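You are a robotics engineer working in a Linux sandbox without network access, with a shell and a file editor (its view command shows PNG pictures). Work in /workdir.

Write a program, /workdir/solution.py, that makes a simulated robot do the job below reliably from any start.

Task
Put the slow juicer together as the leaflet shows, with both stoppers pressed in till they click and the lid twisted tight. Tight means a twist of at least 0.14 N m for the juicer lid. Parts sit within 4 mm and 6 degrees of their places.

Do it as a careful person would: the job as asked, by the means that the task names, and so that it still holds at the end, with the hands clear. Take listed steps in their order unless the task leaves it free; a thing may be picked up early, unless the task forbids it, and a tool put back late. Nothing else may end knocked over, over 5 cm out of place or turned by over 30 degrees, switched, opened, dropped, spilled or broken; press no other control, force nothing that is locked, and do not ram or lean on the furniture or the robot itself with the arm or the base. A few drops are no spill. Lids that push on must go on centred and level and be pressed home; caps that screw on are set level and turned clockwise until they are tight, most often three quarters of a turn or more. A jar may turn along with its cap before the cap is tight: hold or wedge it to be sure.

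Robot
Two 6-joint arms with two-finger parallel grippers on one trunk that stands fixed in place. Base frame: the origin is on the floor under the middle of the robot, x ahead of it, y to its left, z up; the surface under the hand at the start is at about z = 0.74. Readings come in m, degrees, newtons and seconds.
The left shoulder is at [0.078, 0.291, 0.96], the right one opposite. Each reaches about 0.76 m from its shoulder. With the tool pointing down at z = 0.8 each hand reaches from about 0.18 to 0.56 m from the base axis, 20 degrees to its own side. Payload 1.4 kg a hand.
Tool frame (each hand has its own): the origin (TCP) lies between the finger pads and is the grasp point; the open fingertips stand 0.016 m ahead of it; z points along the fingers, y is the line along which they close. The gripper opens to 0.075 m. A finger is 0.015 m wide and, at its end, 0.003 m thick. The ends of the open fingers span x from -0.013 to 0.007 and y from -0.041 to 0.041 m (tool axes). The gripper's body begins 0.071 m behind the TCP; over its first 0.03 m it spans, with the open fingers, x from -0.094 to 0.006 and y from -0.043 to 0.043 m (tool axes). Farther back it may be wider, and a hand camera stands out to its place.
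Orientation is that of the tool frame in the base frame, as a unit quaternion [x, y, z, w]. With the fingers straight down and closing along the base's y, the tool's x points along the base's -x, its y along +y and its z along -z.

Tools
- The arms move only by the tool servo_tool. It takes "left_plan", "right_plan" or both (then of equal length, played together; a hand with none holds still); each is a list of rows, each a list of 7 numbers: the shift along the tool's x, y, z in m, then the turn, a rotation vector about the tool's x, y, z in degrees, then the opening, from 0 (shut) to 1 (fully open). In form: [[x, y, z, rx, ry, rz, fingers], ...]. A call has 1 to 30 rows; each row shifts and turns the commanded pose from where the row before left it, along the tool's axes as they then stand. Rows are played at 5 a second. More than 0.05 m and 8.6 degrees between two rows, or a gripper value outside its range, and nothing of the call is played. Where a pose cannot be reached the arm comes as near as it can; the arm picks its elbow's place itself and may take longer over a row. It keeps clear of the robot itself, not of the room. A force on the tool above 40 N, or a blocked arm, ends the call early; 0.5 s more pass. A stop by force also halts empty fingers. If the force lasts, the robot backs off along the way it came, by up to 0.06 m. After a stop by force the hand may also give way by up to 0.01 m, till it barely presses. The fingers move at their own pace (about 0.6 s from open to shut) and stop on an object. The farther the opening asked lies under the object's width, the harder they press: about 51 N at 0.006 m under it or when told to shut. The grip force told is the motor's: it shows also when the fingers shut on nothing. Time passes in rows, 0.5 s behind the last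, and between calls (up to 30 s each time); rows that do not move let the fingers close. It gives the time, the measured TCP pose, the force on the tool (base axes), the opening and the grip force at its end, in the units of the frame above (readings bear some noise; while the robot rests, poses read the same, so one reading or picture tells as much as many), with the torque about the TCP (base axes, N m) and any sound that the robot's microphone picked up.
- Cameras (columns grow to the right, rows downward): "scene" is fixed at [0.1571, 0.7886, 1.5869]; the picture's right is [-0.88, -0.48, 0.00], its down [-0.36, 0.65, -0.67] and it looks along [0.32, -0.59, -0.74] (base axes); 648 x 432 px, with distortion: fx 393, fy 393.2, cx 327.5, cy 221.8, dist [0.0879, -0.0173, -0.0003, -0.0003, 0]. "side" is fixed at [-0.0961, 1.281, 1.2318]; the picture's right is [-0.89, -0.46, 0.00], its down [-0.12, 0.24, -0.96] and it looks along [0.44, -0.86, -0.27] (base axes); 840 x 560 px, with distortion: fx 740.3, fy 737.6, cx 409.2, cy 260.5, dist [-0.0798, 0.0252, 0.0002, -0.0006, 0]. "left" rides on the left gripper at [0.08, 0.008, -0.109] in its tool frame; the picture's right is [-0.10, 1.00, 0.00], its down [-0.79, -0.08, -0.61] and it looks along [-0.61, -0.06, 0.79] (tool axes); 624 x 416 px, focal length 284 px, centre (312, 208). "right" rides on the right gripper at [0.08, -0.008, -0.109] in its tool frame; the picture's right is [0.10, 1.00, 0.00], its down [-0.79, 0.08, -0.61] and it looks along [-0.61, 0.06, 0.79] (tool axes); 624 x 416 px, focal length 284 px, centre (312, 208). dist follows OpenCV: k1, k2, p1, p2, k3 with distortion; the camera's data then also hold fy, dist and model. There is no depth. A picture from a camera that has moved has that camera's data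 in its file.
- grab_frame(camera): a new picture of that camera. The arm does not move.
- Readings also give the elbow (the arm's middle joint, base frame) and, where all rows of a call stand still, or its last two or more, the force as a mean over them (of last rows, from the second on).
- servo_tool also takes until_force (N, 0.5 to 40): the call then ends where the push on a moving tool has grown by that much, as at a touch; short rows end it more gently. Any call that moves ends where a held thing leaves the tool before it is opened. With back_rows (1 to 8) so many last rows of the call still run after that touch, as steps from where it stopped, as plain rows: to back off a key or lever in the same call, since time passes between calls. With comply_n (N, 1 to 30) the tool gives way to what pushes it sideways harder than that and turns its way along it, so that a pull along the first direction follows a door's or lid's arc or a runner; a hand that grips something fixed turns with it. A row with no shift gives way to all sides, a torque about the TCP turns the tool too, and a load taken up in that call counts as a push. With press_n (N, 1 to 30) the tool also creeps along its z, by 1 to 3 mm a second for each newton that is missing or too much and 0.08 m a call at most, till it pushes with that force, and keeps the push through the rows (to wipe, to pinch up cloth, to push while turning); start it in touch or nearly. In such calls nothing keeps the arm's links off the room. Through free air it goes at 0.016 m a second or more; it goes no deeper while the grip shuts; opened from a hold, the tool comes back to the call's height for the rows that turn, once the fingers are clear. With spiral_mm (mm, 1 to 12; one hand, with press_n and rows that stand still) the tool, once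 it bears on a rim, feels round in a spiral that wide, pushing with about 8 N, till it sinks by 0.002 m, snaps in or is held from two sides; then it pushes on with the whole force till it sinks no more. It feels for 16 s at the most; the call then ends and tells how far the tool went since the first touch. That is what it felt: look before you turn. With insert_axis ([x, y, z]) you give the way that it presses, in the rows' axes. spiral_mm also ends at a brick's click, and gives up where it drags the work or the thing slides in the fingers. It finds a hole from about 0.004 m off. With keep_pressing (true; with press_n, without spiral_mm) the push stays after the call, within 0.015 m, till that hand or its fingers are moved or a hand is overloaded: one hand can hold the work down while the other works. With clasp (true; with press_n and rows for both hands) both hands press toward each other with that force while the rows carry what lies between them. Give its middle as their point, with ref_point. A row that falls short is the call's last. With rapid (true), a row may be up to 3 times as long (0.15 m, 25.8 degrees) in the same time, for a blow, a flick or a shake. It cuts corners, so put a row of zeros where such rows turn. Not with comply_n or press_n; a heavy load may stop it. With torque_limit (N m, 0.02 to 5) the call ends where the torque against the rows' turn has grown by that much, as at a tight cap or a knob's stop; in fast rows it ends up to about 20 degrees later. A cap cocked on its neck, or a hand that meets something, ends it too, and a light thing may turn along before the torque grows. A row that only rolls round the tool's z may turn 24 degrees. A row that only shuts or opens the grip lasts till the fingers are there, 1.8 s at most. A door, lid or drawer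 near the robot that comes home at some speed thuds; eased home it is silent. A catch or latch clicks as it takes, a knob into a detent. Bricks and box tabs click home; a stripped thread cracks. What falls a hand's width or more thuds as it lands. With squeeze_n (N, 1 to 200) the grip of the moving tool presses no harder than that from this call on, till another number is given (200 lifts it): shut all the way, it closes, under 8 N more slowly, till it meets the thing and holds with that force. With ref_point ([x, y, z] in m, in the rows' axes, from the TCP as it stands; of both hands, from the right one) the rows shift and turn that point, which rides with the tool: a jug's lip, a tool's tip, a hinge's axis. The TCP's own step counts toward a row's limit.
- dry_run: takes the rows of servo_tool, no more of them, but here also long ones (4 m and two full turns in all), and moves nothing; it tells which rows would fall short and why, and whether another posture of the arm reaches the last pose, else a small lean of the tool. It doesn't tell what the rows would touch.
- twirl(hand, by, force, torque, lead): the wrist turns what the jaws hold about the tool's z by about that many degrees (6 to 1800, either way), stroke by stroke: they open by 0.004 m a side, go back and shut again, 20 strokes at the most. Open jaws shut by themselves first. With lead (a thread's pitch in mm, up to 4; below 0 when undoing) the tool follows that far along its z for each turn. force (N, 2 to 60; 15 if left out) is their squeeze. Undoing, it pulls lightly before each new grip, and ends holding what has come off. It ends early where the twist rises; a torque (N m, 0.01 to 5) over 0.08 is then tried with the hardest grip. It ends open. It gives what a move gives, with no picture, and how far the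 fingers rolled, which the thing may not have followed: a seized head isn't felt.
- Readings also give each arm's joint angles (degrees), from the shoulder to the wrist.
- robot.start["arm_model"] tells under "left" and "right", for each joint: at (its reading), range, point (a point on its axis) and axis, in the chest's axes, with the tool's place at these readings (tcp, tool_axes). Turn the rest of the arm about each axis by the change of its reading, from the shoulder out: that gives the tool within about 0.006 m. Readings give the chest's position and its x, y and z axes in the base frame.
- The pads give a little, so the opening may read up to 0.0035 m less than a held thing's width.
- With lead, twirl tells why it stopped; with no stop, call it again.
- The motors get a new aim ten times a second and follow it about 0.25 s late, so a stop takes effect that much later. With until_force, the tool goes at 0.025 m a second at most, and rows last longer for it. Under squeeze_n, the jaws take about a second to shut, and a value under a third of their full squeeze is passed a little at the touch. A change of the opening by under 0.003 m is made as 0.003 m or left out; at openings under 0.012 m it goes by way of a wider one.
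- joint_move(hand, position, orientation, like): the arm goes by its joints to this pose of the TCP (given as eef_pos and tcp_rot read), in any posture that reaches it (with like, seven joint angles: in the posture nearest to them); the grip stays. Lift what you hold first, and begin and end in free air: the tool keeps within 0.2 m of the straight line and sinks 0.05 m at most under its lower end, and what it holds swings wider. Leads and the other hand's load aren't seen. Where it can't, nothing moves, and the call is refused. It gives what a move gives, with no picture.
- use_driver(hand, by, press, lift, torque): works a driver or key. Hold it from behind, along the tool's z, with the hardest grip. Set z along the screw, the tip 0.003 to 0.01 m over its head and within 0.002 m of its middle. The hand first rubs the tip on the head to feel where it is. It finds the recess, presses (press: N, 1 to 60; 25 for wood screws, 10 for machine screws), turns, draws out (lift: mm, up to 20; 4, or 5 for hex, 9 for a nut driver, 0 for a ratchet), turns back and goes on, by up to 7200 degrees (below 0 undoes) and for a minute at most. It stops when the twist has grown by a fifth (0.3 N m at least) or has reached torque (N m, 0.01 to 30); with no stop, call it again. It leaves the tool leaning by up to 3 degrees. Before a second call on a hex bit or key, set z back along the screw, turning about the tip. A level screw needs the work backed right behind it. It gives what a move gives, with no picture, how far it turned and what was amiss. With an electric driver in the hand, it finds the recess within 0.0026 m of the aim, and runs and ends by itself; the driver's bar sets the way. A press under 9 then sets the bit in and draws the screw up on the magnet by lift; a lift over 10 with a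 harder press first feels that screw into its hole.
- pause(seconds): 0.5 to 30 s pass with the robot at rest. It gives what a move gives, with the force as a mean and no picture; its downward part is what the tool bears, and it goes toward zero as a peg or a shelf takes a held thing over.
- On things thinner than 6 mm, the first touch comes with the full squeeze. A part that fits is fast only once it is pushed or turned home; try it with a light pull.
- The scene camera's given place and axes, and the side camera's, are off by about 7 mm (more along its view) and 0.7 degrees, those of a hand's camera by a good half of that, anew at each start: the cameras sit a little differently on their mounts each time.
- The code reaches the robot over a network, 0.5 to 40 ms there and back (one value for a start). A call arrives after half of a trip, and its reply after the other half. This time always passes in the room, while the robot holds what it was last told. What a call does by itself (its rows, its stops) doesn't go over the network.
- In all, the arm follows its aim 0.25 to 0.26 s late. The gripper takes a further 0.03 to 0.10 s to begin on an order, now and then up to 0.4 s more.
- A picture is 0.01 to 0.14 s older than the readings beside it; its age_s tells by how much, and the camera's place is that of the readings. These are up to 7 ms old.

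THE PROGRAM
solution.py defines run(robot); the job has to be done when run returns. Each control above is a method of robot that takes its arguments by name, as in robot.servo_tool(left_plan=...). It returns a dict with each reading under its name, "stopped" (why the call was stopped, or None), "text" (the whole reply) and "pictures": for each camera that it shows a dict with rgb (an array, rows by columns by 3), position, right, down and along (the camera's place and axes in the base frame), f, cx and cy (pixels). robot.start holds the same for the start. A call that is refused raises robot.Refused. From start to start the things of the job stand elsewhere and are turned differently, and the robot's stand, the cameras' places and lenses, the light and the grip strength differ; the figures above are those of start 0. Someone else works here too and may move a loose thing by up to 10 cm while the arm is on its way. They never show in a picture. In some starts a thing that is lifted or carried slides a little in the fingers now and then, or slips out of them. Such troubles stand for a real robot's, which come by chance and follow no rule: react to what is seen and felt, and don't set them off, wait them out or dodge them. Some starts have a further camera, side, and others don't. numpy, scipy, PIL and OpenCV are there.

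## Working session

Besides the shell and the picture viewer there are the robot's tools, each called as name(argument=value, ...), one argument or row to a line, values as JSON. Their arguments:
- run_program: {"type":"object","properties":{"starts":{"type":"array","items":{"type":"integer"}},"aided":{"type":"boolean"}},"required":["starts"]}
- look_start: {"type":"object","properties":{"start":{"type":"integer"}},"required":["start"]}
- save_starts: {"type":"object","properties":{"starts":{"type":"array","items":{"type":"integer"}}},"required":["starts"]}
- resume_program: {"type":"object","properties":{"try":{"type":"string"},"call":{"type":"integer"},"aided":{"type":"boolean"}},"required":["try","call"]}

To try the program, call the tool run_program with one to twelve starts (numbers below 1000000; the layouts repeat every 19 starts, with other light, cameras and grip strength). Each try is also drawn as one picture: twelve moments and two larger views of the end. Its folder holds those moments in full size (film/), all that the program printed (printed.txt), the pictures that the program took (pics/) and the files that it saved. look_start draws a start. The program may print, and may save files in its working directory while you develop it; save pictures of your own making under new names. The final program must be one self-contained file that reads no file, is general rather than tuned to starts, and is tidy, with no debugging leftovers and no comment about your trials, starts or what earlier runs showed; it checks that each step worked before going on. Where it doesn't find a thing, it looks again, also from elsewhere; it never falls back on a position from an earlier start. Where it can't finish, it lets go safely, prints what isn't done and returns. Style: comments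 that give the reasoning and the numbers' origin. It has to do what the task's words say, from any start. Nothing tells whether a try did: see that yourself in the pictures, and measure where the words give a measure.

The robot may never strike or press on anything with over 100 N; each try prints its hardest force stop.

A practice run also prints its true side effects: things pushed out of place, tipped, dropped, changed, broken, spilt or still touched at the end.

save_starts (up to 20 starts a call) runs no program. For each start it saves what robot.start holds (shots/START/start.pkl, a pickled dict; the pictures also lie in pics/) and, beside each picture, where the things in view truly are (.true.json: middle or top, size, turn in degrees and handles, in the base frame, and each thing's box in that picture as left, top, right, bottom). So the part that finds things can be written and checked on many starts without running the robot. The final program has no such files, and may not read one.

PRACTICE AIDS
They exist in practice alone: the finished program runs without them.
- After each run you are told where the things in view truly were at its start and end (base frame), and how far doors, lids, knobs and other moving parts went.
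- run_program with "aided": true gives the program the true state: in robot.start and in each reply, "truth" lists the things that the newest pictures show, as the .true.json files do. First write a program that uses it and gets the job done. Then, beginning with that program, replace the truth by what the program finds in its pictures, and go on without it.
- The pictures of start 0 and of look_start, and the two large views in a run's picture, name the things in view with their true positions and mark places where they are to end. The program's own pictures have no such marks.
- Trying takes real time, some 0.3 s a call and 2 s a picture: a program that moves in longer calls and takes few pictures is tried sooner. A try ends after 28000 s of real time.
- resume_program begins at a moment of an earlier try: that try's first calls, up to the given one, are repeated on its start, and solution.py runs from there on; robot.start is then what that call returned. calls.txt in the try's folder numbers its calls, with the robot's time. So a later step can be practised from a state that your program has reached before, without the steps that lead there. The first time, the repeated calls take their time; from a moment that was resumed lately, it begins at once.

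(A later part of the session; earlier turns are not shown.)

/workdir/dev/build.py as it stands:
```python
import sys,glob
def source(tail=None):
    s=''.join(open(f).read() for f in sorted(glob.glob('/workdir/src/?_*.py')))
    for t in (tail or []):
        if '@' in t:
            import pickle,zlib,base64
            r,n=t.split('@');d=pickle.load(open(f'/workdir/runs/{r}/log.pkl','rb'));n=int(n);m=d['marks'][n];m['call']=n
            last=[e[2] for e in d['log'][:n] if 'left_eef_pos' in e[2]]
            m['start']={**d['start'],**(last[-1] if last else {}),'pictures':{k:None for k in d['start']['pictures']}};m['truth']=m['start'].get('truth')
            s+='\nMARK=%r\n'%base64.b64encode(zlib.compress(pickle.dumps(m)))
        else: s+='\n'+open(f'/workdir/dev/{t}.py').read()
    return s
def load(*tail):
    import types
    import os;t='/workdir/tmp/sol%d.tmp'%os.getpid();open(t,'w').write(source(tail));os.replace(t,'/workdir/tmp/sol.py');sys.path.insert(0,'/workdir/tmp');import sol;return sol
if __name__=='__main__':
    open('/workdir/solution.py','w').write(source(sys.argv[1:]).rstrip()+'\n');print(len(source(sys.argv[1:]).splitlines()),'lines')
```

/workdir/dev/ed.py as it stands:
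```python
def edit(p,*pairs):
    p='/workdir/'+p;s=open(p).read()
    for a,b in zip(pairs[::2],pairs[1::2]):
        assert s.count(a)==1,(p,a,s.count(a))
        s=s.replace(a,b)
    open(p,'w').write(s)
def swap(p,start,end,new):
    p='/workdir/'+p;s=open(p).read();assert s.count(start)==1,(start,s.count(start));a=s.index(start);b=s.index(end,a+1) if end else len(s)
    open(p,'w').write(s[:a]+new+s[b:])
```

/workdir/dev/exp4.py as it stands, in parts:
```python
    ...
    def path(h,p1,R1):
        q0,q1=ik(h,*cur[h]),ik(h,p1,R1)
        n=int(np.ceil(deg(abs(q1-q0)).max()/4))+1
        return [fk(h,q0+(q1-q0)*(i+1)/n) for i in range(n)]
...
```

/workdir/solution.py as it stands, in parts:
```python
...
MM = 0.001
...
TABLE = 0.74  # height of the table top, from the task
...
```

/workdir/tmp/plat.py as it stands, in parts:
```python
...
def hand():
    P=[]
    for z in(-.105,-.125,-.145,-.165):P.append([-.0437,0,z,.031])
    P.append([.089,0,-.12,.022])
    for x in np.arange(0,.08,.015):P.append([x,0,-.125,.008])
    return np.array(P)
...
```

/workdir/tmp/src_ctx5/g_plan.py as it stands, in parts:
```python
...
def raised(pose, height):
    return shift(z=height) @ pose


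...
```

run_program(
  starts=[150,151,152,153,154,155],
)

```text
start 150: the program ran to its end; ended at 682 s after 526 calls; force stops 0; side effects: none; picture: runs/045_start150/film.png
truly, at the start (base frame, m): juicer base middle [0.472, -0.052, 0.818], turned -91.0 degrees; juice cup middle [0.389, -0.398, 0.783], turned -179.0 degrees; pulp cup middle [0.266, 0.02, 0.783], turned 123.0 degrees; cup sieve middle [0.322, -0.083, 0.752], turned 80.0 degrees; juicer bowl middle [0.663, 0.227, 0.769], turned 120.0 degrees; shaft seal middle [0.61, -0.133, 0.744], turned -36.0 degrees; wiper cage middle [0.379, 0.223, 0.773], turned -8.0 degrees; juicing screen middle [0.445, 0.359, 0.779], turned 29.0 degrees; auger middle [0.344, -0.168, 0.784], turned -10.0 degrees; hopper middle [0.625, -0.541, 0.762], turned -69.0 degrees; pusher middle [0.476, -0.496, 0.788], turned -47.0 degrees; spout stopper middle [0.323, -0.439, 0.75], turned -101.0 degrees; spout stopper middle [0.372, -0.315, 0.75], turned 73.0 degrees; juicer lid middle [0.566, -0.343, 0.792], turned -73.0 degrees
truly, at the end (base frame, m): juicer base middle [0.472, -0.052, 0.818], turned -91.0 degrees; juice cup middle [0.47, -0.15, 0.795], turned -97.0 degrees; pulp cup middle [0.474, 0.044, 0.795], turned 121.0 degrees; cup sieve middle [0.469, -0.15, 0.836], turned 79.0 degrees; juicer bowl middle [0.472, -0.052, 0.894], turned -92.0 degrees; wiper cage middle [0.471, -0.053, 0.902], turned -93.0 degrees; juicing screen middle [0.472, -0.053, 0.908], turned -15.0 degrees; auger middle [0.472, -0.052, 0.922], turned -26.0 degrees; hopper middle [0.471, -0.052, 1.027], turned -13.0 degrees; pusher middle [0.471, -0.051, 1.019], turned 10.0 degrees; spout stopper middle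 [0.468, -0.132, 0.896], turned -4.0 degrees; spout stopper middle [0.475, 0.028, 0.896], turned 80.0 degrees; juicer lid middle [0.472, -0.052, 0.967], turned 133.0 degrees

start 151: the program ran to its end; ended at 652 s after 517 calls; force stops 0; side effects: none; picture: runs/045_start151/film.png
truly, at the start (base frame, m): juicer base middle [0.512, 0.089, 0.818], turned -84.0 degrees; juice cup middle [0.249, -0.386, 0.783], turned 127.0 degrees; pulp cup middle [0.267, 0.166, 0.783], turned -101.0 degrees; cup sieve middle [0.234, -0.077, 0.752], turned 87.0 degrees; juicer bowl middle [0.494, 0.364, 0.769], turned 58.0 degrees; shaft seal middle [0.324, -0.345, 0.744], turned 54.0 degrees; wiper cage middle [0.306, 0.292, 0.773], turned 135.0 degrees; juicing screen middle [0.321, 0.055, 0.779], turned 177.0 degrees; auger middle [0.354, -0.057, 0.784], turned -173.0 degrees; hopper middle [0.475, -0.418, 0.762], turned 153.0 degrees; pusher middle [0.35, -0.167, 0.788], turned 102.0 degrees; spout stopper middle [0.41, -0.122, 0.75], turned 14.0 degrees; spout stopper middle [0.221, -0.213, 0.75], turned -45.0 degrees; juicer lid middle [0.474, -0.244, 0.792], turned -89.0 degrees
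truly, at the end (base frame, m): juicer base middle [0.512, 0.089, 0.818], turned -84.0 degrees; juice cup middle [0.523, -0.007, 0.795], turned -97.0 degrees; pulp cup middle [0.501, 0.186, 0.795], turned -115.0 degrees; cup sieve middle [0.524, -0.006, 0.836], turned 54.0 degrees; juicer bowl middle [0.512, 0.09, 0.894], turned -85.0 degrees; wiper cage middle [0.511, 0.09, 0.902], turned 95.0 degrees; juicing screen middle [0.511, 0.091, 0.908], turned -176.0 degrees; auger middle [0.511, 0.089, 0.921], turned -147.0 degrees; hopper middle [0.512, 0.091, 1.027], turned -145.0 degrees; pusher middle [0.513, 0.09, 1.019], turned 138.0 degrees; spout stopper middle [0.519, 0.011, 0.896], turned 81.0 degrees; juicer lid middle [0.512, 0.09, 0.967], turned 116.0 degrees

start 152: the program ran to its end; ended at 662 s after 534 calls; force stops 0; side effects: none; picture: runs/045_start152/film.png
truly, at the start (base frame, m): juicer base middle [0.589, 0.145, 0.818], turned -80.0 degrees; juice cup middle [0.389, -0.37, 0.783], turned 37.0 degrees; pulp cup middle [0.348, 0.374, 0.783], turned 19.0 degrees; cup sieve middle [0.416, 0.01, 0.752], turned -77.0 degrees; juicer bowl middle [0.642, 0.453, 0.769], turned -129.0 degrees; shaft seal middle [0.369, -0.072, 0.744], turned -175.0 degrees; wiper cage middle [0.454, 0.376, 0.773], turned -88.0 degrees; juicing screen middle [0.441, 0.55, 0.779], turned 132.0 degrees; auger middle [0.385, 0.232, 0.784], turned -171.0 degrees; hopper middle [0.531, -0.33, 0.762], turned -109.0 degrees; pusher middle [0.494, -0.144, 0.788], turned 0.0 degrees; spout stopper middle [0.431, 0.075, 0.75], turned -13.0 degrees; spout stopper middle [0.328, 0.063, 0.75], turned -126.0 degrees; juicer lid middle [0.62, -0.164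, 0.792], turned -167.0 degrees
truly, at the end (base frame, m): juicer base middle [0.589, 0.145, 0.818], turned -80.0 degrees; juice cup middle [0.605, 0.049, 0.795], turned 107.0 degrees; pulp cup middle [0.573, 0.24, 0.795], turned -30.0 degrees; cup sieve middle [0.607, 0.05, 0.836], turned -59.0 degrees; juicer bowl middle [0.589, 0.146, 0.894], turned -82.0 degrees; wiper cage middle [0.588, 0.146, 0.902], turned -88.0 degrees; juicing screen middle [0.588, 0.146, 0.908], turned 76.0 degrees; auger middle [0.589, 0.145, 0.922], turned 165.0 degrees; hopper middle [0.589, 0.146, 1.027], turned -22.0 degrees; pusher middle [0.589, 0.145, 1.019], turned 28.0 degrees; spout stopper middle [0.577, 0.225, 0.896], turned -36.0 degrees; juicer lid middle [0.589, 0.146, 0.967], turned 39.0 degrees

start 153: the program crashed; ended at 143 s after 94 calls; force stops 0; side effects: none; picture: runs/045_start153/film.png
truly, at the start (base frame, m): juicer base middle [0.55, 0.101, 0.818], turned 5.0 degrees; juice cup middle [0.422, -0.285, 0.783], turned -109.0 degrees; pulp cup middle [0.383, 0.234, 0.783], turned 15.0 degrees; cup sieve middle [0.35, 0.155, 0.752], turned -90.0 degrees; juicer bowl middle [0.602, 0.351, 0.769], turned -140.0 degrees; shaft seal middle [0.329, -0.094, 0.744], turned -48.0 degrees; wiper cage middle [0.407, 0.432, 0.773], turned -82.0 degrees; juicing screen middle [0.414, 0.619, 0.779], turned 107.0 degrees; auger middle [0.42, -0.039, 0.784], turned -65.0 degrees; hopper middle [0.631, -0.296, 0.762], turned 136.0 degrees; pusher middle [0.418, -0.127, 0.788], turned -78.0 degrees; spout stopper middle [0.351, 0.094, 0.75], turned -50.0 degrees; spout stopper middle [0.336, -0.148, 0.75], turned 129.0 degrees; juicer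 lid middle [0.622, -0.065, 0.792], turned -91.0 degrees
truly, at the end (base frame, m): juicer base middle [0.55, 0.101, 0.818], turned 5.0 degrees; juice cup middle [0.422, -0.285, 0.783], turned -109.0 degrees; pulp cup middle [0.383, 0.234, 0.783], turned 15.0 degrees; cup sieve middle [0.528, -0.178, 0.752], turned -140.0 degrees; juicer bowl middle [0.602, 0.351, 0.769], turned -140.0 degrees; shaft seal middle [0.329, -0.094, 0.744], turned -48.0 degrees; wiper cage middle [0.407, 0.432, 0.773], turned -82.0 degrees; juicing screen middle [0.414, 0.619, 0.779], turned 107.0 degrees; auger middle [0.42, -0.039, 0.784], turned -65.0 degrees; hopper middle [0.631, -0.296, 0.762], turned 136.0 degrees; pusher middle [0.418, -0.127, 0.788], turned -78.0 degrees; spout stopper middle [0.329, 0.04, 0.75], turned -50.0 degrees; spout stopper middle [0.336, -0.148, 0.75], turned 129.0 degrees; juicer lid middle [0.622, -0.065, 0.792], turned -91.0 degrees
Traceback (most recent call last):
  File "solution.py", line 2203, in run
    bring_within_reach(world)
    ~~~~~~~~~~~~~~~~~~^^^^^^^
  File "solution.py", line 2095, in bring_within_reach
    pull(base, draw)
    ~~~~^^^^^^^^^^^^
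  File "solution.py", line 2063, in pull
    carry = plan_pinch(base, draw)
  File "solution.py", line 2055, in plan_pinch
    costs += stance_costs(hand, base if k else None, pose, grips, 0, 8 * MM, any_yaw=True)
             ~~~~~~~~~~~~^^^^^^^^^^^^^^^^^^^^^^^^^^^^^^^^^^^^^^^^^^^^^^^^^^^^^^^^^^^^^^^^^
  File "solution.py", line 1416, in stance_costs
    if part.name == "seal" and pose[Z, 3] > TABLE + 0.1:  # on its last bit, the fingers may brush the bowl's rim
       ^^^^^^^^^
AttributeError: 'NoneType' object has no attribute 'name'

start 154: the program ran to its end; ended at 501 s after 348 calls; force stops 0; side effects: none; picture: runs/045_start154/film.png
truly, at the start (base frame, m): juicer base middle [0.427, -0.013, 0.818], turned 178.0 degrees; juice cup middle [0.338, -0.319, 0.783], turned -7.0 degrees; pulp cup middle [0.233, 0.068, 0.783], turned -161.0 degrees; cup sieve middle [0.394, -0.155, 0.752], turned 126.0 degrees; juicer bowl middle [0.57, 0.186, 0.769], turned 164.0 degrees; shaft seal middle [0.232, -0.115, 0.744], turned 64.0 degrees; wiper cage middle [0.371, 0.178, 0.773], turned -109.0 degrees; juicing screen middle [0.257, 0.319, 0.779], turned 79.0 degrees; auger middle [0.222, -0.224, 0.784], turned -154.0 degrees; hopper middle [0.415, -0.494, 0.762], turned 29.0 degrees; pusher middle [0.529, -0.512, 0.788], turned 108.0 degrees; spout stopper middle [0.289, -0.456, 0.75], turned 8.0 degrees; spout stopper middle [0.24, -0.374, 0.75], turned 159.0 degrees; juicer lid middle [0.456, -0.285, 0.792], turned -169.0 degrees; juicer leaflet middle [0.71, -0.307, 0.873], turned -91.0 degrees
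truly, at the end (base frame, m): juicer base middle [0.426, -0.012, 0.818], turned 178.0 degrees; juice cup middle [0.329, -0.009, 0.795], turned -2.0 degrees; pulp cup middle [0.524, -0.016, 0.795], turned 168.0 degrees; cup sieve middle [0.328, -0.008, 0.836], turned 145.0 degrees; juicer bowl middle [0.425, -0.012, 0.894], turned 178.0 degrees; shaft seal middle [0.426, -0.013, 0.873], turned 39.0 degrees; wiper cage middle [0.371, 0.178, 0.773], turned -109.0 degrees; juicing screen middle [0.257, 0.319, 0.779], turned 79.0 degrees; auger middle [0.222, -0.224, 0.784], turned -154.0 degrees; hopper middle [0.415, -0.494, 0.762], turned 29.0 degrees; pusher middle [0.529, -0.512, 0.788], turned 108.0 degrees; spout stopper middle [0.289, -0.456, 0.75], turned 8.0 degrees; spout stopper middle [0.24, -0.374, 0.75], turned 159.0 degrees; juicer lid middle [0.456, -0.285, 0.792], turned -169.0 degrees
Giving up, as the right hand is held up on its way. Not done: seal, cage, screen, auger, pulp stopper, juice stopper, lid, hopper, pusher

start 155: the program crashed; ended at 53 s after 38 calls; force stops 0; side effects: none; picture: runs/045_start155/film.png
truly, at the start (base frame, m): juicer base middle [0.591, 0.053, 0.818], turned 81.0 degrees; juice cup middle [0.537, -0.389, 0.783], turned 9.0 degrees; pulp cup middle [0.364, 0.409, 0.783], turned 143.0 degrees; cup sieve middle [0.365, 0.072, 0.752], turned 155.0 degrees; juicer bowl middle [0.635, 0.39, 0.769], turned 83.0 degrees; shaft seal middle [0.396, 0.172, 0.744], turned 93.0 degrees; wiper cage middle [0.472, 0.267, 0.773], turned 1.0 degrees; juicing screen middle [0.488, 0.419, 0.779], turned -59.0 degrees; auger middle [0.411, -0.051, 0.784], turned -10.0 degrees; hopper middle [0.674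, -0.428, 0.762], turned 18.0 degrees; pusher middle [0.482, -0.238, 0.788], turned -87.0 degrees; spout stopper middle [0.457, 0.132, 0.75], turned 123.0 degrees; spout stopper middle [0.37, -0.132, 0.75], turned 34.0 degrees; juicer lid middle [0.655, -0.26, 0.792], turned 88.0 degrees
truly, at the end (base frame, m): juicer base middle [0.591, 0.053, 0.818], turned 81.0 degrees; juice cup middle [0.537, -0.389, 0.783], turned 9.0 degrees; pulp cup middle [0.364, 0.409, 0.783], turned 143.0 degrees; cup sieve middle [0.365, 0.072, 0.752], turned 155.0 degrees; juicer bowl middle [0.635, 0.39, 0.769], turned 83.0 degrees; shaft seal middle [0.396, 0.172, 0.744], turned 93.0 degrees; wiper cage middle [0.472, 0.267, 0.773], turned 1.0 degrees; juicing screen middle [0.488, 0.419, 0.779], turned -59.0 degrees; auger middle [0.411, -0.051, 0.784], turned -10.0 degrees; hopper middle [0.674, -0.428, 0.762], turned 18.0 degrees; pusher middle [0.482, -0.238, 0.788], turned -87.0 degrees; spout stopper middle [0.457, 0.132, 0.75], turned 123.0 degrees; spout stopper middle [0.37, -0.132, 0.75], turned 34.0 degrees; juicer lid middle [0.655, -0.26, 0.792], turned 88.0 degrees
Traceback (most recent call last):
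  File "solution.py", line 2203, in run
    bring_within_reach(world)
    ~~~~~~~~~~~~~~~~~~^^^^^^^
  File "solution.py", line 2095, in bring_within_reach
    pull(base, draw)
    ~~~~^^^^^^^^^^^^
  File "solution.py", line 2063, in pull
    carry = plan_pinch(base, draw)
  File "solution.py", line 2055, in plan_pinch
    costs += stance_costs(hand, base if k else None, pose, grips, 0, 8 * MM, any_yaw=True)
             ~~~~~~~~~~~~^^^^^^^^^^^^^^^^^^^^^^^^^^^^^^^^^^^^^^^^^^^^^^^^^^^^^^^^^^^^^^^^^
  File "solution.py", line 1416, in stance_costs
    if part.name == "seal" and pose[Z, 3] > TABLE + 0.1:  # on its last bit, the fingers may brush the bowl's rim
       ^^^^^^^^^
AttributeError: 'NoneType' object has no attribute 'name'
```

```bash
cd /workdir && python3 - <<'E'
import sys;sys.path.insert(0,'dev')
from ed import *
edit('src/g_plan.py','''    if part.name == "seal" and pose[Z, 3] > TABLE + 0.1:  # on its last bit, the fingers may brush the bowl's rim
        pose = raised(pose, 6 * MM)
''','''    if part is hand.world.parts["seal"] and pose[Z, 3] > TABLE + 0.1:
        pose = raised(pose, 6 * MM)  # on the last bit down into the bowl, the fingers may brush its rim
''')
E
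grep -n "truth" solution.py | cut -c1-130; ls runs/045_start154; ls runs/045_start154/pics | wc -l; sed -n '170,348p' runs/045_start154/calls.txt | cut -c1-100 | awk '{printf "%s | ", $0} NR%3==0{print ""}' | cut -c1-260 | head -64
```

```text
378:# The arms: geometry, and the errors that lie between their readings and the truth.
calls.txt
film
film.png
pics
printed.txt
solution.py
312
170 297.6 s servo_tool | 171 301.9 s servo_tool | 172 302.0 s grab_frame | 
173 302.2 s grab_frame | 174 302.2 s grab_frame | 175 303.9 s servo_tool | 
176 305.0 s servo_tool | 177 305.1 s grab_frame | 178 306.4 s servo_tool | 
179 307.5 s servo_tool | 180 308.6 s servo_tool | 181 308.7 s grab_frame | 
182 310.2 s servo_tool | 183 311.1 s servo_tool | 184 312.7 s servo_tool | 
185 312.7 s grab_frame | 186 319.3 s servo_tool | 187 319.3 s grab_frame | 
188 319.5 s grab_frame | 189 319.6 s grab_frame | 190 321.3 s servo_tool | 
191 321.3 s grab_frame | 192 322.6 s servo_tool | 193 323.8 s servo_tool | 
194 323.8 s grab_frame | 195 325.1 s servo_tool | 196 327.2 s servo_tool | 
197 328.8 s servo_tool | 198 328.8 s grab_frame | 199 335.9 s servo_tool | 
200 335.9 s grab_frame | 201 336.2 s grab_frame | 202 336.2 s grab_frame | 
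203 336.7 s grab_frame | 204 336.8 s grab_frame | 205 336.8 s grab_frame | 
206 336.9 s grab_frame | 207 339.1 s servo_tool | 208 340.4 s servo_tool | 
209 340.4 s grab_frame | 210 341.8 s servo_tool | 211 342.9 s servo_tool | 
212 344.0 s servo_tool | 213 345.1 s servo_tool | 214 345.2 s grab_frame | 
215 346.7 s servo_tool | 216 347.5 s servo_tool | 217 349.0 s servo_tool | 
218 349.1 s grab_frame | 219 353.4 s servo_tool | 220 353.4 s grab_frame | 
221 353.6 s grab_frame | 222 353.7 s grab_frame | 223 355.4 s servo_tool | 
224 355.5 s grab_frame | 225 356.8 s servo_tool | 226 357.9 s servo_tool | 
227 357.9 s grab_frame | 228 359.3 s servo_tool | 229 361.2 s servo_tool | 
230 362.5 s servo_tool | 231 362.6 s grab_frame | 232 366.2 s servo_tool | 
233 366.3 s grab_frame | 234 366.5 s grab_frame | 235 366.6 s grab_frame | 
236 368.1 s servo_tool | 237 369.3 s servo_tool | 238 369.3 s grab_frame | 
239 370.7 s servo_tool | 240 371.8 s servo_tool | 241 372.9 s servo_tool | 
242 372.9 s grab_frame | 243 374.5 s servo_tool | 244 375.4 s servo_tool | 
245 377.0 s servo_tool | 246 377.0 s grab_frame | 247 383.9 s servo_tool | 
248 387.9 s servo_tool | 249 387.9 s grab_frame | 250 388.1 s grab_frame | 
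251 388.1 s grab_frame | 252 389.8 s servo_tool | 253 389.9 s grab_frame | 
254 391.1 s servo_tool | 255 392.2 s servo_tool | 256 392.3 s grab_frame | 
257 393.6 s servo_tool | 258 395.6 s servo_tool | 259 397.1 s servo_tool | 
260 397.1 s grab_frame | 261 401.4 s servo_tool | 262 401.4 s grab_frame | 
263 401.7 s grab_frame | 264 401.8 s grab_frame | 265 403.3 s servo_tool | 
266 404.4 s servo_tool | 267 404.5 s grab_frame | 268 405.9 s servo_tool | 
269 407.0 s servo_tool | 270 408.1 s servo_tool | 271 409.2 s servo_tool | 
272 410.4 s servo_tool | 273 411.5 s servo_tool | 274 412.6 s servo_tool | 
275 412.7 s grab_frame | 276 414.3 s servo_tool | 277 415.2 s servo_tool | 
278 416.7 s servo_tool | 279 416.8 s grab_frame | 280 427.1 s servo_tool | 
281 430.6 s servo_tool | 282 430.7 s grab_frame | 283 430.8 s grab_frame | 
284 430.9 s grab_frame | 285 431.3 s grab_frame | 286 431.4 s grab_frame | 
287 431.4 s grab_frame | 288 431.5 s grab_frame | 289 433.9 s servo_tool | 
290 433.9 s grab_frame | 291 435.1 s servo_tool | 292 436.3 s servo_tool | 
293 436.3 s grab_frame | 294 437.5 s servo_tool | 295 439.6 s servo_tool | 
296 441.0 s servo_tool | 297 441.0 s grab_frame | 298 446.1 s servo_tool | 
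299 446.1 s grab_frame | 300 446.3 s grab_frame | 301 446.3 s grab_frame | 
302 448.1 s servo_tool | 303 449.2 s servo_tool | 304 449.3 s grab_frame | 
305 450.5 s servo_tool | 306 451.7 s servo_tool | 307 452.8 s servo_tool | 
308 452.9 s grab_frame | 309 454.3 s servo_tool | 310 455.2 s servo_tool | 
311 456.8 s servo_tool | 312 456.8 s grab_frame | 313 461.1 s servo_tool | 
314 461.1 s grab_frame | 315 461.3 s grab_frame | 316 461.4 s grab_frame | 
317 463.1 s servo_tool | 318 463.2 s grab_frame | 319 464.4 s servo_tool | 
320 465.6 s servo_tool | 321 465.6 s grab_frame | 322 466.9 s servo_tool | 
323 468.8 s servo_tool | 324 470.1 s servo_tool | 325 470.2 s grab_frame | 
326 475.4 s servo_tool | 327 475.4 s grab_frame | 328 475.7 s grab_frame | 
329 475.7 s grab_frame | 330 477.6 s servo_tool | 331 478.7 s servo_tool | 
332 478.7 s grab_frame | 333 480.2 s servo_tool | 334 481.3 s servo_tool | 
335 483.1 s servo_tool | 336 483.2 s grab_frame | 337 484.7 s servo_tool | 
338 486.5 s servo_tool | 339 488.0 s servo_tool | 340 489.5 s servo_tool | 
341 491.3 s servo_tool | 342 492.8 s servo_tool | 343 494.3 s servo_tool | 
344 495.4 s servo_tool | 345 496.4 s servo_tool | 346 497.5 s servo_tool | 
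347 500.7 s servo_tool | 348 501.5 s servo_tool | 
```

```bash
cd /workdir && cat > solution.py <<'E'
def run(robot):
    r=robot.start
    print({k:v for k,v in r.items() if k.startswith('right') or k in('stopped','heard','time')})
    print(r.get('text','')[:500])
    for c in ('right','scene'): robot.grab_frame(camera=c)
E
```

```text
(no output)
```

resume_program(
  try="045_start154",
  call=347,
)

```text
start 154: the program ran to its end; ended at 501 s after 2 calls; force stops 0; side effects: none; picture: runs/046_start154/film.png
truly, at the start (base frame, m): juicer base middle [0.427, -0.013, 0.818], turned 178.0 degrees; juice cup middle [0.338, -0.319, 0.783], turned -7.0 degrees; pulp cup middle [0.233, 0.068, 0.783], turned -161.0 degrees; cup sieve middle [0.394, -0.155, 0.752], turned 126.0 degrees; juicer bowl middle [0.57, 0.186, 0.769], turned 164.0 degrees; shaft seal middle [0.232, -0.115, 0.744], turned 64.0 degrees; wiper cage middle [0.371, 0.178, 0.773], turned -109.0 degrees; juicing screen middle [0.257, 0.319, 0.779], turned 79.0 degrees; auger middle [0.222, -0.224, 0.784], turned -154.0 degrees; hopper middle [0.415, -0.494, 0.762], turned 29.0 degrees; pusher middle [0.529, -0.512, 0.788], turned 108.0 degrees; spout stopper middle [0.289, -0.456, 0.75], turned 8.0 degrees; spout stopper middle [0.24, -0.374, 0.75], turned 159.0 degrees; juicer lid middle [0.456, -0.285, 0.792], turned -169.0 degrees; juicer leaflet middle [0.71, -0.307, 0.873], turned -91.0 degrees
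truly, at the end (base frame, m): juicer base middle [0.426, -0.012, 0.818], turned 178.0 degrees; juice cup middle [0.329, -0.009, 0.795], turned -2.0 degrees; pulp cup middle [0.524, -0.016, 0.795], turned 168.0 degrees; cup sieve middle [0.328, -0.008, 0.836], turned 145.0 degrees; juicer bowl middle [0.425, -0.012, 0.894], turned 178.0 degrees; shaft seal middle [0.426, -0.013, 0.873], turned 39.0 degrees; wiper cage middle [0.371, 0.178, 0.773], turned -109.0 degrees; juicing screen middle [0.257, 0.319, 0.779], turned 79.0 degrees; auger middle [0.222, -0.224, 0.784], turned -154.0 degrees; hopper middle [0.415, -0.494, 0.762], turned 29.0 degrees; pusher middle [0.529, -0.512, 0.788], turned 108.0 degrees; spout stopper middle [0.289, -0.456, 0.75], turned 8.0 degrees; spout stopper middle [0.24, -0.374, 0.75], turned 159.0 degrees; juicer lid middle [0.456, -0.285, 0.792], turned -169.0 degrees
{'stopped': None, 'time': 500.7, 'right_eef_pos': [0.3415, -0.0353, 1.0685], 'right_tcp_rot': [-0.18, 0.972, 0.022, 0.152], 'right_wrist_force': [-1.6, -0.8, -1.7], 'right_ft_torque': [0.03, 0.0, 0.0], 'right_finger_gap': 0.0296, 'right_finger_force': 0.0, 'right_joint angles': [44.0, 25.3, 0.0, 51.8, 86.7, 97.5, 21.9], 'right_elbow': [0.1561, -0.208, 1.1989], "right joints allow a turn about the tool's z of": [90.0, -140.0]}
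time: 500.7
left_eef_pos: [0.2291, 0.5039, 1.0227]
left_tcp_rot: [-0.24, 0.959, 0.05, 0.139]
left_wrist_force: [0.9, 0.2, 1.2]
left_ft_torque: [-0.01, 0.0, 0.01]
left_finger_gap: 0.013
left_finger_force: 0.1
left_joint angles: [-49.9, -7.0, 0.0, 100.8, 69.8, 85.3, -21.1]
left_elbow: [0.052, 0.2911, 1.2221]
right_eef_pos: [0.3415, -0.0353, 1.0685]
right_tcp_rot: [-0.18, 0.972, 0.022, 0.152]
right_wrist_force: [-1.6, -0.8, -1.7]
right_ft_torque: [0.03, 0.0, 0.0]
right_finger_gap: 0.0296
right_fing
```

View /workdir/runs/045_start154/film.png

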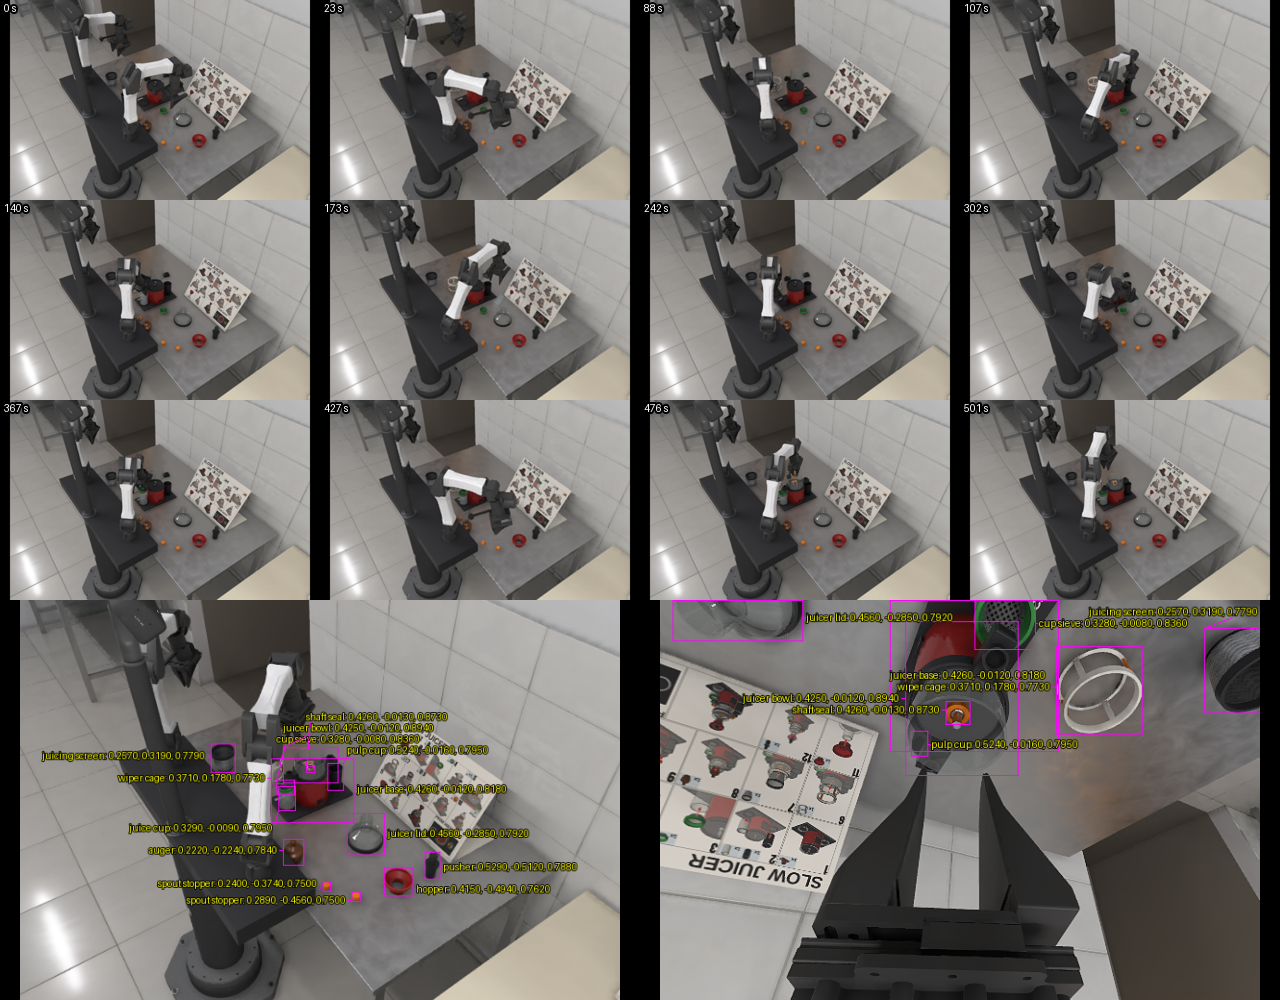

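```bash
cd /workdir && cat > solution.py <<'E'
def run(robot):
    r=robot.start
    print({k:v for k,v in r.items() if not k.startswith(('left','chest')) and k not in('text','pictures','arm_model','truth')})
E
```

```text
(no output)
```

resume_program(
  try="045_start154",
  call=344,
)

```text
start 154: the program ran to its end; ended at 495 s after 0 calls; force stops 0; side effects: jc base is still touched; picture: runs/047_start154/film.png
truly, at the start (base frame, m): juicer base middle [0.427, -0.013, 0.818], turned 178.0 degrees; juice cup middle [0.338, -0.319, 0.783], turned -7.0 degrees; pulp cup middle [0.233, 0.068, 0.783], turned -161.0 degrees; cup sieve middle [0.394, -0.155, 0.752], turned 126.0 degrees; juicer bowl middle [0.57, 0.186, 0.769], turned 164.0 degrees; shaft seal middle [0.232, -0.115, 0.744], turned 64.0 degrees; wiper cage middle [0.371, 0.178, 0.773], turned -109.0 degrees; juicing screen middle [0.257, 0.319, 0.779], turned 79.0 degrees; auger middle [0.222, -0.224, 0.784], turned -154.0 degrees; hopper middle [0.415, -0.494, 0.762], turned 29.0 degrees; pusher middle [0.529, -0.512, 0.788], turned 108.0 degrees; spout stopper middle [0.289, -0.456, 0.75], turned 8.0 degrees; spout stopper middle [0.24, -0.374, 0.75], turned 159.0 degrees; juicer lid middle [0.456, -0.285, 0.792], turned -169.0 degrees; juicer leaflet middle [0.71, -0.307, 0.873], turned -91.0 degrees
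truly, at the end (base frame, m): juicer base middle [0.426, -0.012, 0.818], turned 178.0 degrees; juice cup middle [0.329, -0.009, 0.795], turned -2.0 degrees; pulp cup middle [0.524, -0.016, 0.795], turned 168.0 degrees; cup sieve middle [0.328, -0.008, 0.836], turned 145.0 degrees; juicer bowl middle [0.426, -0.013, 0.894], turned 178.0 degrees; shaft seal middle [0.426, -0.013, 0.873], turned 39.0 degrees; wiper cage middle [0.371, 0.178, 0.773], turned -109.0 degrees; juicing screen middle [0.257, 0.319, 0.779], turned 79.0 degrees; auger middle [0.222, -0.224, 0.784], turned -154.0 degrees; hopper middle [0.415, -0.494, 0.762], turned 29.0 degrees; pusher middle [0.529, -0.512, 0.788], turned 108.0 degrees; spout stopper middle [0.289, -0.456, 0.75], turned 8.0 degrees; spout stopper middle [0.24, -0.374, 0.75], turned 159.0 degrees; juicer lid middle [0.456, -0.285, 0.792], turned -169.0 degrees; juicer leaflet middle [0.71, -0.307, 0.873], turned -91.0 degrees
{'stopped': 'stopped in row 1 (right hand): the held thing left the tool; the commanded pose is now the measured one', 'time': 495.4, 'right_eef_pos': [0.4356, 0.0005, 0.8887], 'right_tcp_rot': [-0.323, 0.914, 0.08, 0.231], 'right_wrist_force': [-1.2, -1.3, 3.0], 'right_mean force': [1.18, 0.96, 22.04], 'right_ft_torque': [0.04, 0.0, -0.02], 'right_finger_gap': 0.0196, 'right_finger_force': 0.1, 'right_joint angles': [38.7, 32.3, 0.0, 85.7, 33.7, 90.0, -0.2], 'right_elbow': [0.186, -0.199, 1.1831], "right joints allow a turn about the tool's z of": [120.0, -120.0], 'stopped in row 1 (right hand)': 'the held thing left the tool; the commanded pose is now the measured one'}
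```

```bash
cd /workdir && cat > solution.py <<'E'
def run(robot):
    r=robot.start
    open('r.txt','w').write(r['text'])
E
```

```text
(no output)
```

resume_program(
  try="045_start154",
  call=348,
)

```text
start 154: the program ran to its end; ended at 501 s after 0 calls; force stops 0; side effects: none; picture: runs/048_start154/film.png
truly, at the start (base frame, m): juicer base middle [0.427, -0.013, 0.818], turned 178.0 degrees; juice cup middle [0.338, -0.319, 0.783], turned -7.0 degrees; pulp cup middle [0.233, 0.068, 0.783], turned -161.0 degrees; cup sieve middle [0.394, -0.155, 0.752], turned 126.0 degrees; juicer bowl middle [0.57, 0.186, 0.769], turned 164.0 degrees; shaft seal middle [0.232, -0.115, 0.744], turned 64.0 degrees; wiper cage middle [0.371, 0.178, 0.773], turned -109.0 degrees; juicing screen middle [0.257, 0.319, 0.779], turned 79.0 degrees; auger middle [0.222, -0.224, 0.784], turned -154.0 degrees; hopper middle [0.415, -0.494, 0.762], turned 29.0 degrees; pusher middle [0.529, -0.512, 0.788], turned 108.0 degrees; spout stopper middle [0.289, -0.456, 0.75], turned 8.0 degrees; spout stopper middle [0.24, -0.374, 0.75], turned 159.0 degrees; juicer lid middle [0.456, -0.285, 0.792], turned -169.0 degrees; juicer leaflet middle [0.71, -0.307, 0.873], turned -91.0 degrees
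truly, at the end (base frame, m): juicer base middle [0.426, -0.012, 0.818], turned 178.0 degrees; juice cup middle [0.329, -0.009, 0.795], turned -2.0 degrees; pulp cup middle [0.524, -0.016, 0.795], turned 168.0 degrees; cup sieve middle [0.328, -0.008, 0.836], turned 145.0 degrees; juicer bowl middle [0.425, -0.012, 0.894], turned 178.0 degrees; shaft seal middle [0.426, -0.013, 0.873], turned 39.0 degrees; wiper cage middle [0.371, 0.178, 0.773], turned -109.0 degrees; juicing screen middle [0.257, 0.319, 0.779], turned 79.0 degrees; auger middle [0.222, -0.224, 0.784], turned -154.0 degrees; hopper middle [0.415, -0.494, 0.762], turned 29.0 degrees; pusher middle [0.529, -0.512, 0.788], turned 108.0 degrees; spout stopper middle [0.289, -0.456, 0.75], turned 8.0 degrees; spout stopper middle [0.24, -0.374, 0.75], turned 159.0 degrees; juicer lid middle [0.456, -0.285, 0.792], turned -169.0 degrees
```

```bash
cd /workdir; grep -v "^left\|^chest" runs/048_start154/r.txt
```

```text
time: 501.5
right_eef_pos: [0.3438, -0.0419, 1.0658]
right_tcp_rot: [-0.177, 0.973, 0.016, 0.144]
right_wrist_force: [-3.8, -2.5, -3.5]
right_ft_torque: [0.07, 0.01, -0.03]
right_finger_gap: 0.0296
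right_finger_force: 0.0
right_joint angles: [43.1, 25.7, 0.0, 51.9, 87.4, 97.3, 21.5]
right_elbow: [0.1581, -0.208, 1.1979]
right hand out of reach, approached as far as the arm can: row 1 (row 1: joint 4 at its end (1 is at the shoulder); short by 0.006 m and 2.0 degrees)
right joints allow a turn about the tool's z of: [100.0, -140.0]
```

```bash
cd /workdir && grep -H "out of reach" runs/03*/trace.txt runs/04*/trace.txt | sed 's/hand out of reach, approached as far as the arm can//; s/(1 is at the shoulder)//; s/runs.//; s/.trace.txt//' | cut -c1-190 | head -40; grep -H "held up\|no free way" runs/03*/trace.txt runs/04*/trace.txt | cut -c1-120 | head
```

```text
runs/031_start58/trace.txt:  !! 99 bring NoWay the left hand finds no free way
runs/031_start58/trace.txt:  !! 125 bring NoWay the left hand finds no free way
runs/031_start58/trace.txt:  !! 151 bring NoWay the left hand finds no free way
runs/031_start67/trace.txt:  !! 73 bring NoWay the left hand finds no free way
runs/031_start67/trace.txt:  !! 99 bring NoWay the left hand finds no free way
runs/033_start96/trace.txt:  !! 260 take NoWay the left hand finds no free way
runs/033_start96/trace.txt:  !! 260 take NoWay the left hand finds no free way
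runs/033_start96/trace.txt:  !! 260 take NoWay the left hand finds no free way
runs/033_start96/trace.txt:  !! 260 take NoWay the left hand finds no free way
runs/033_start96/trace.txt:  !! 260 take NoWay the left hand finds no free way
```

```bash
cd /workdir && python3 dev/build.py && wc -l solution.py src/*.py && ls; ls runs 2>/dev/null | tail -20
```

```text
2210 lines
  2210 solution.py
   112 src/a_math.py
   263 src/b_shapes.py
   159 src/c_arm.py
   218 src/d_vision.py
   201 src/e_world.py
   205 src/e_xfind.py
   213 src/f_hand.py
   224 src/g_plan.py
   144 src/h_look.py
   249 src/i_job.py
   114 src/j_base.py
   108 src/k_run.py
  4420 total
dev
pics
runs
shots
solution.py
src
start0
tmp
truthlib.py
041_start132
041_start134
041_start136
041_start145
041_start146
042_start134
043_start134
044_start0
044_start12
044_start5
044_start8
045_start150
045_start151
045_start152
045_start153
045_start154
045_start155
046_start154
047_start154
048_start154
```

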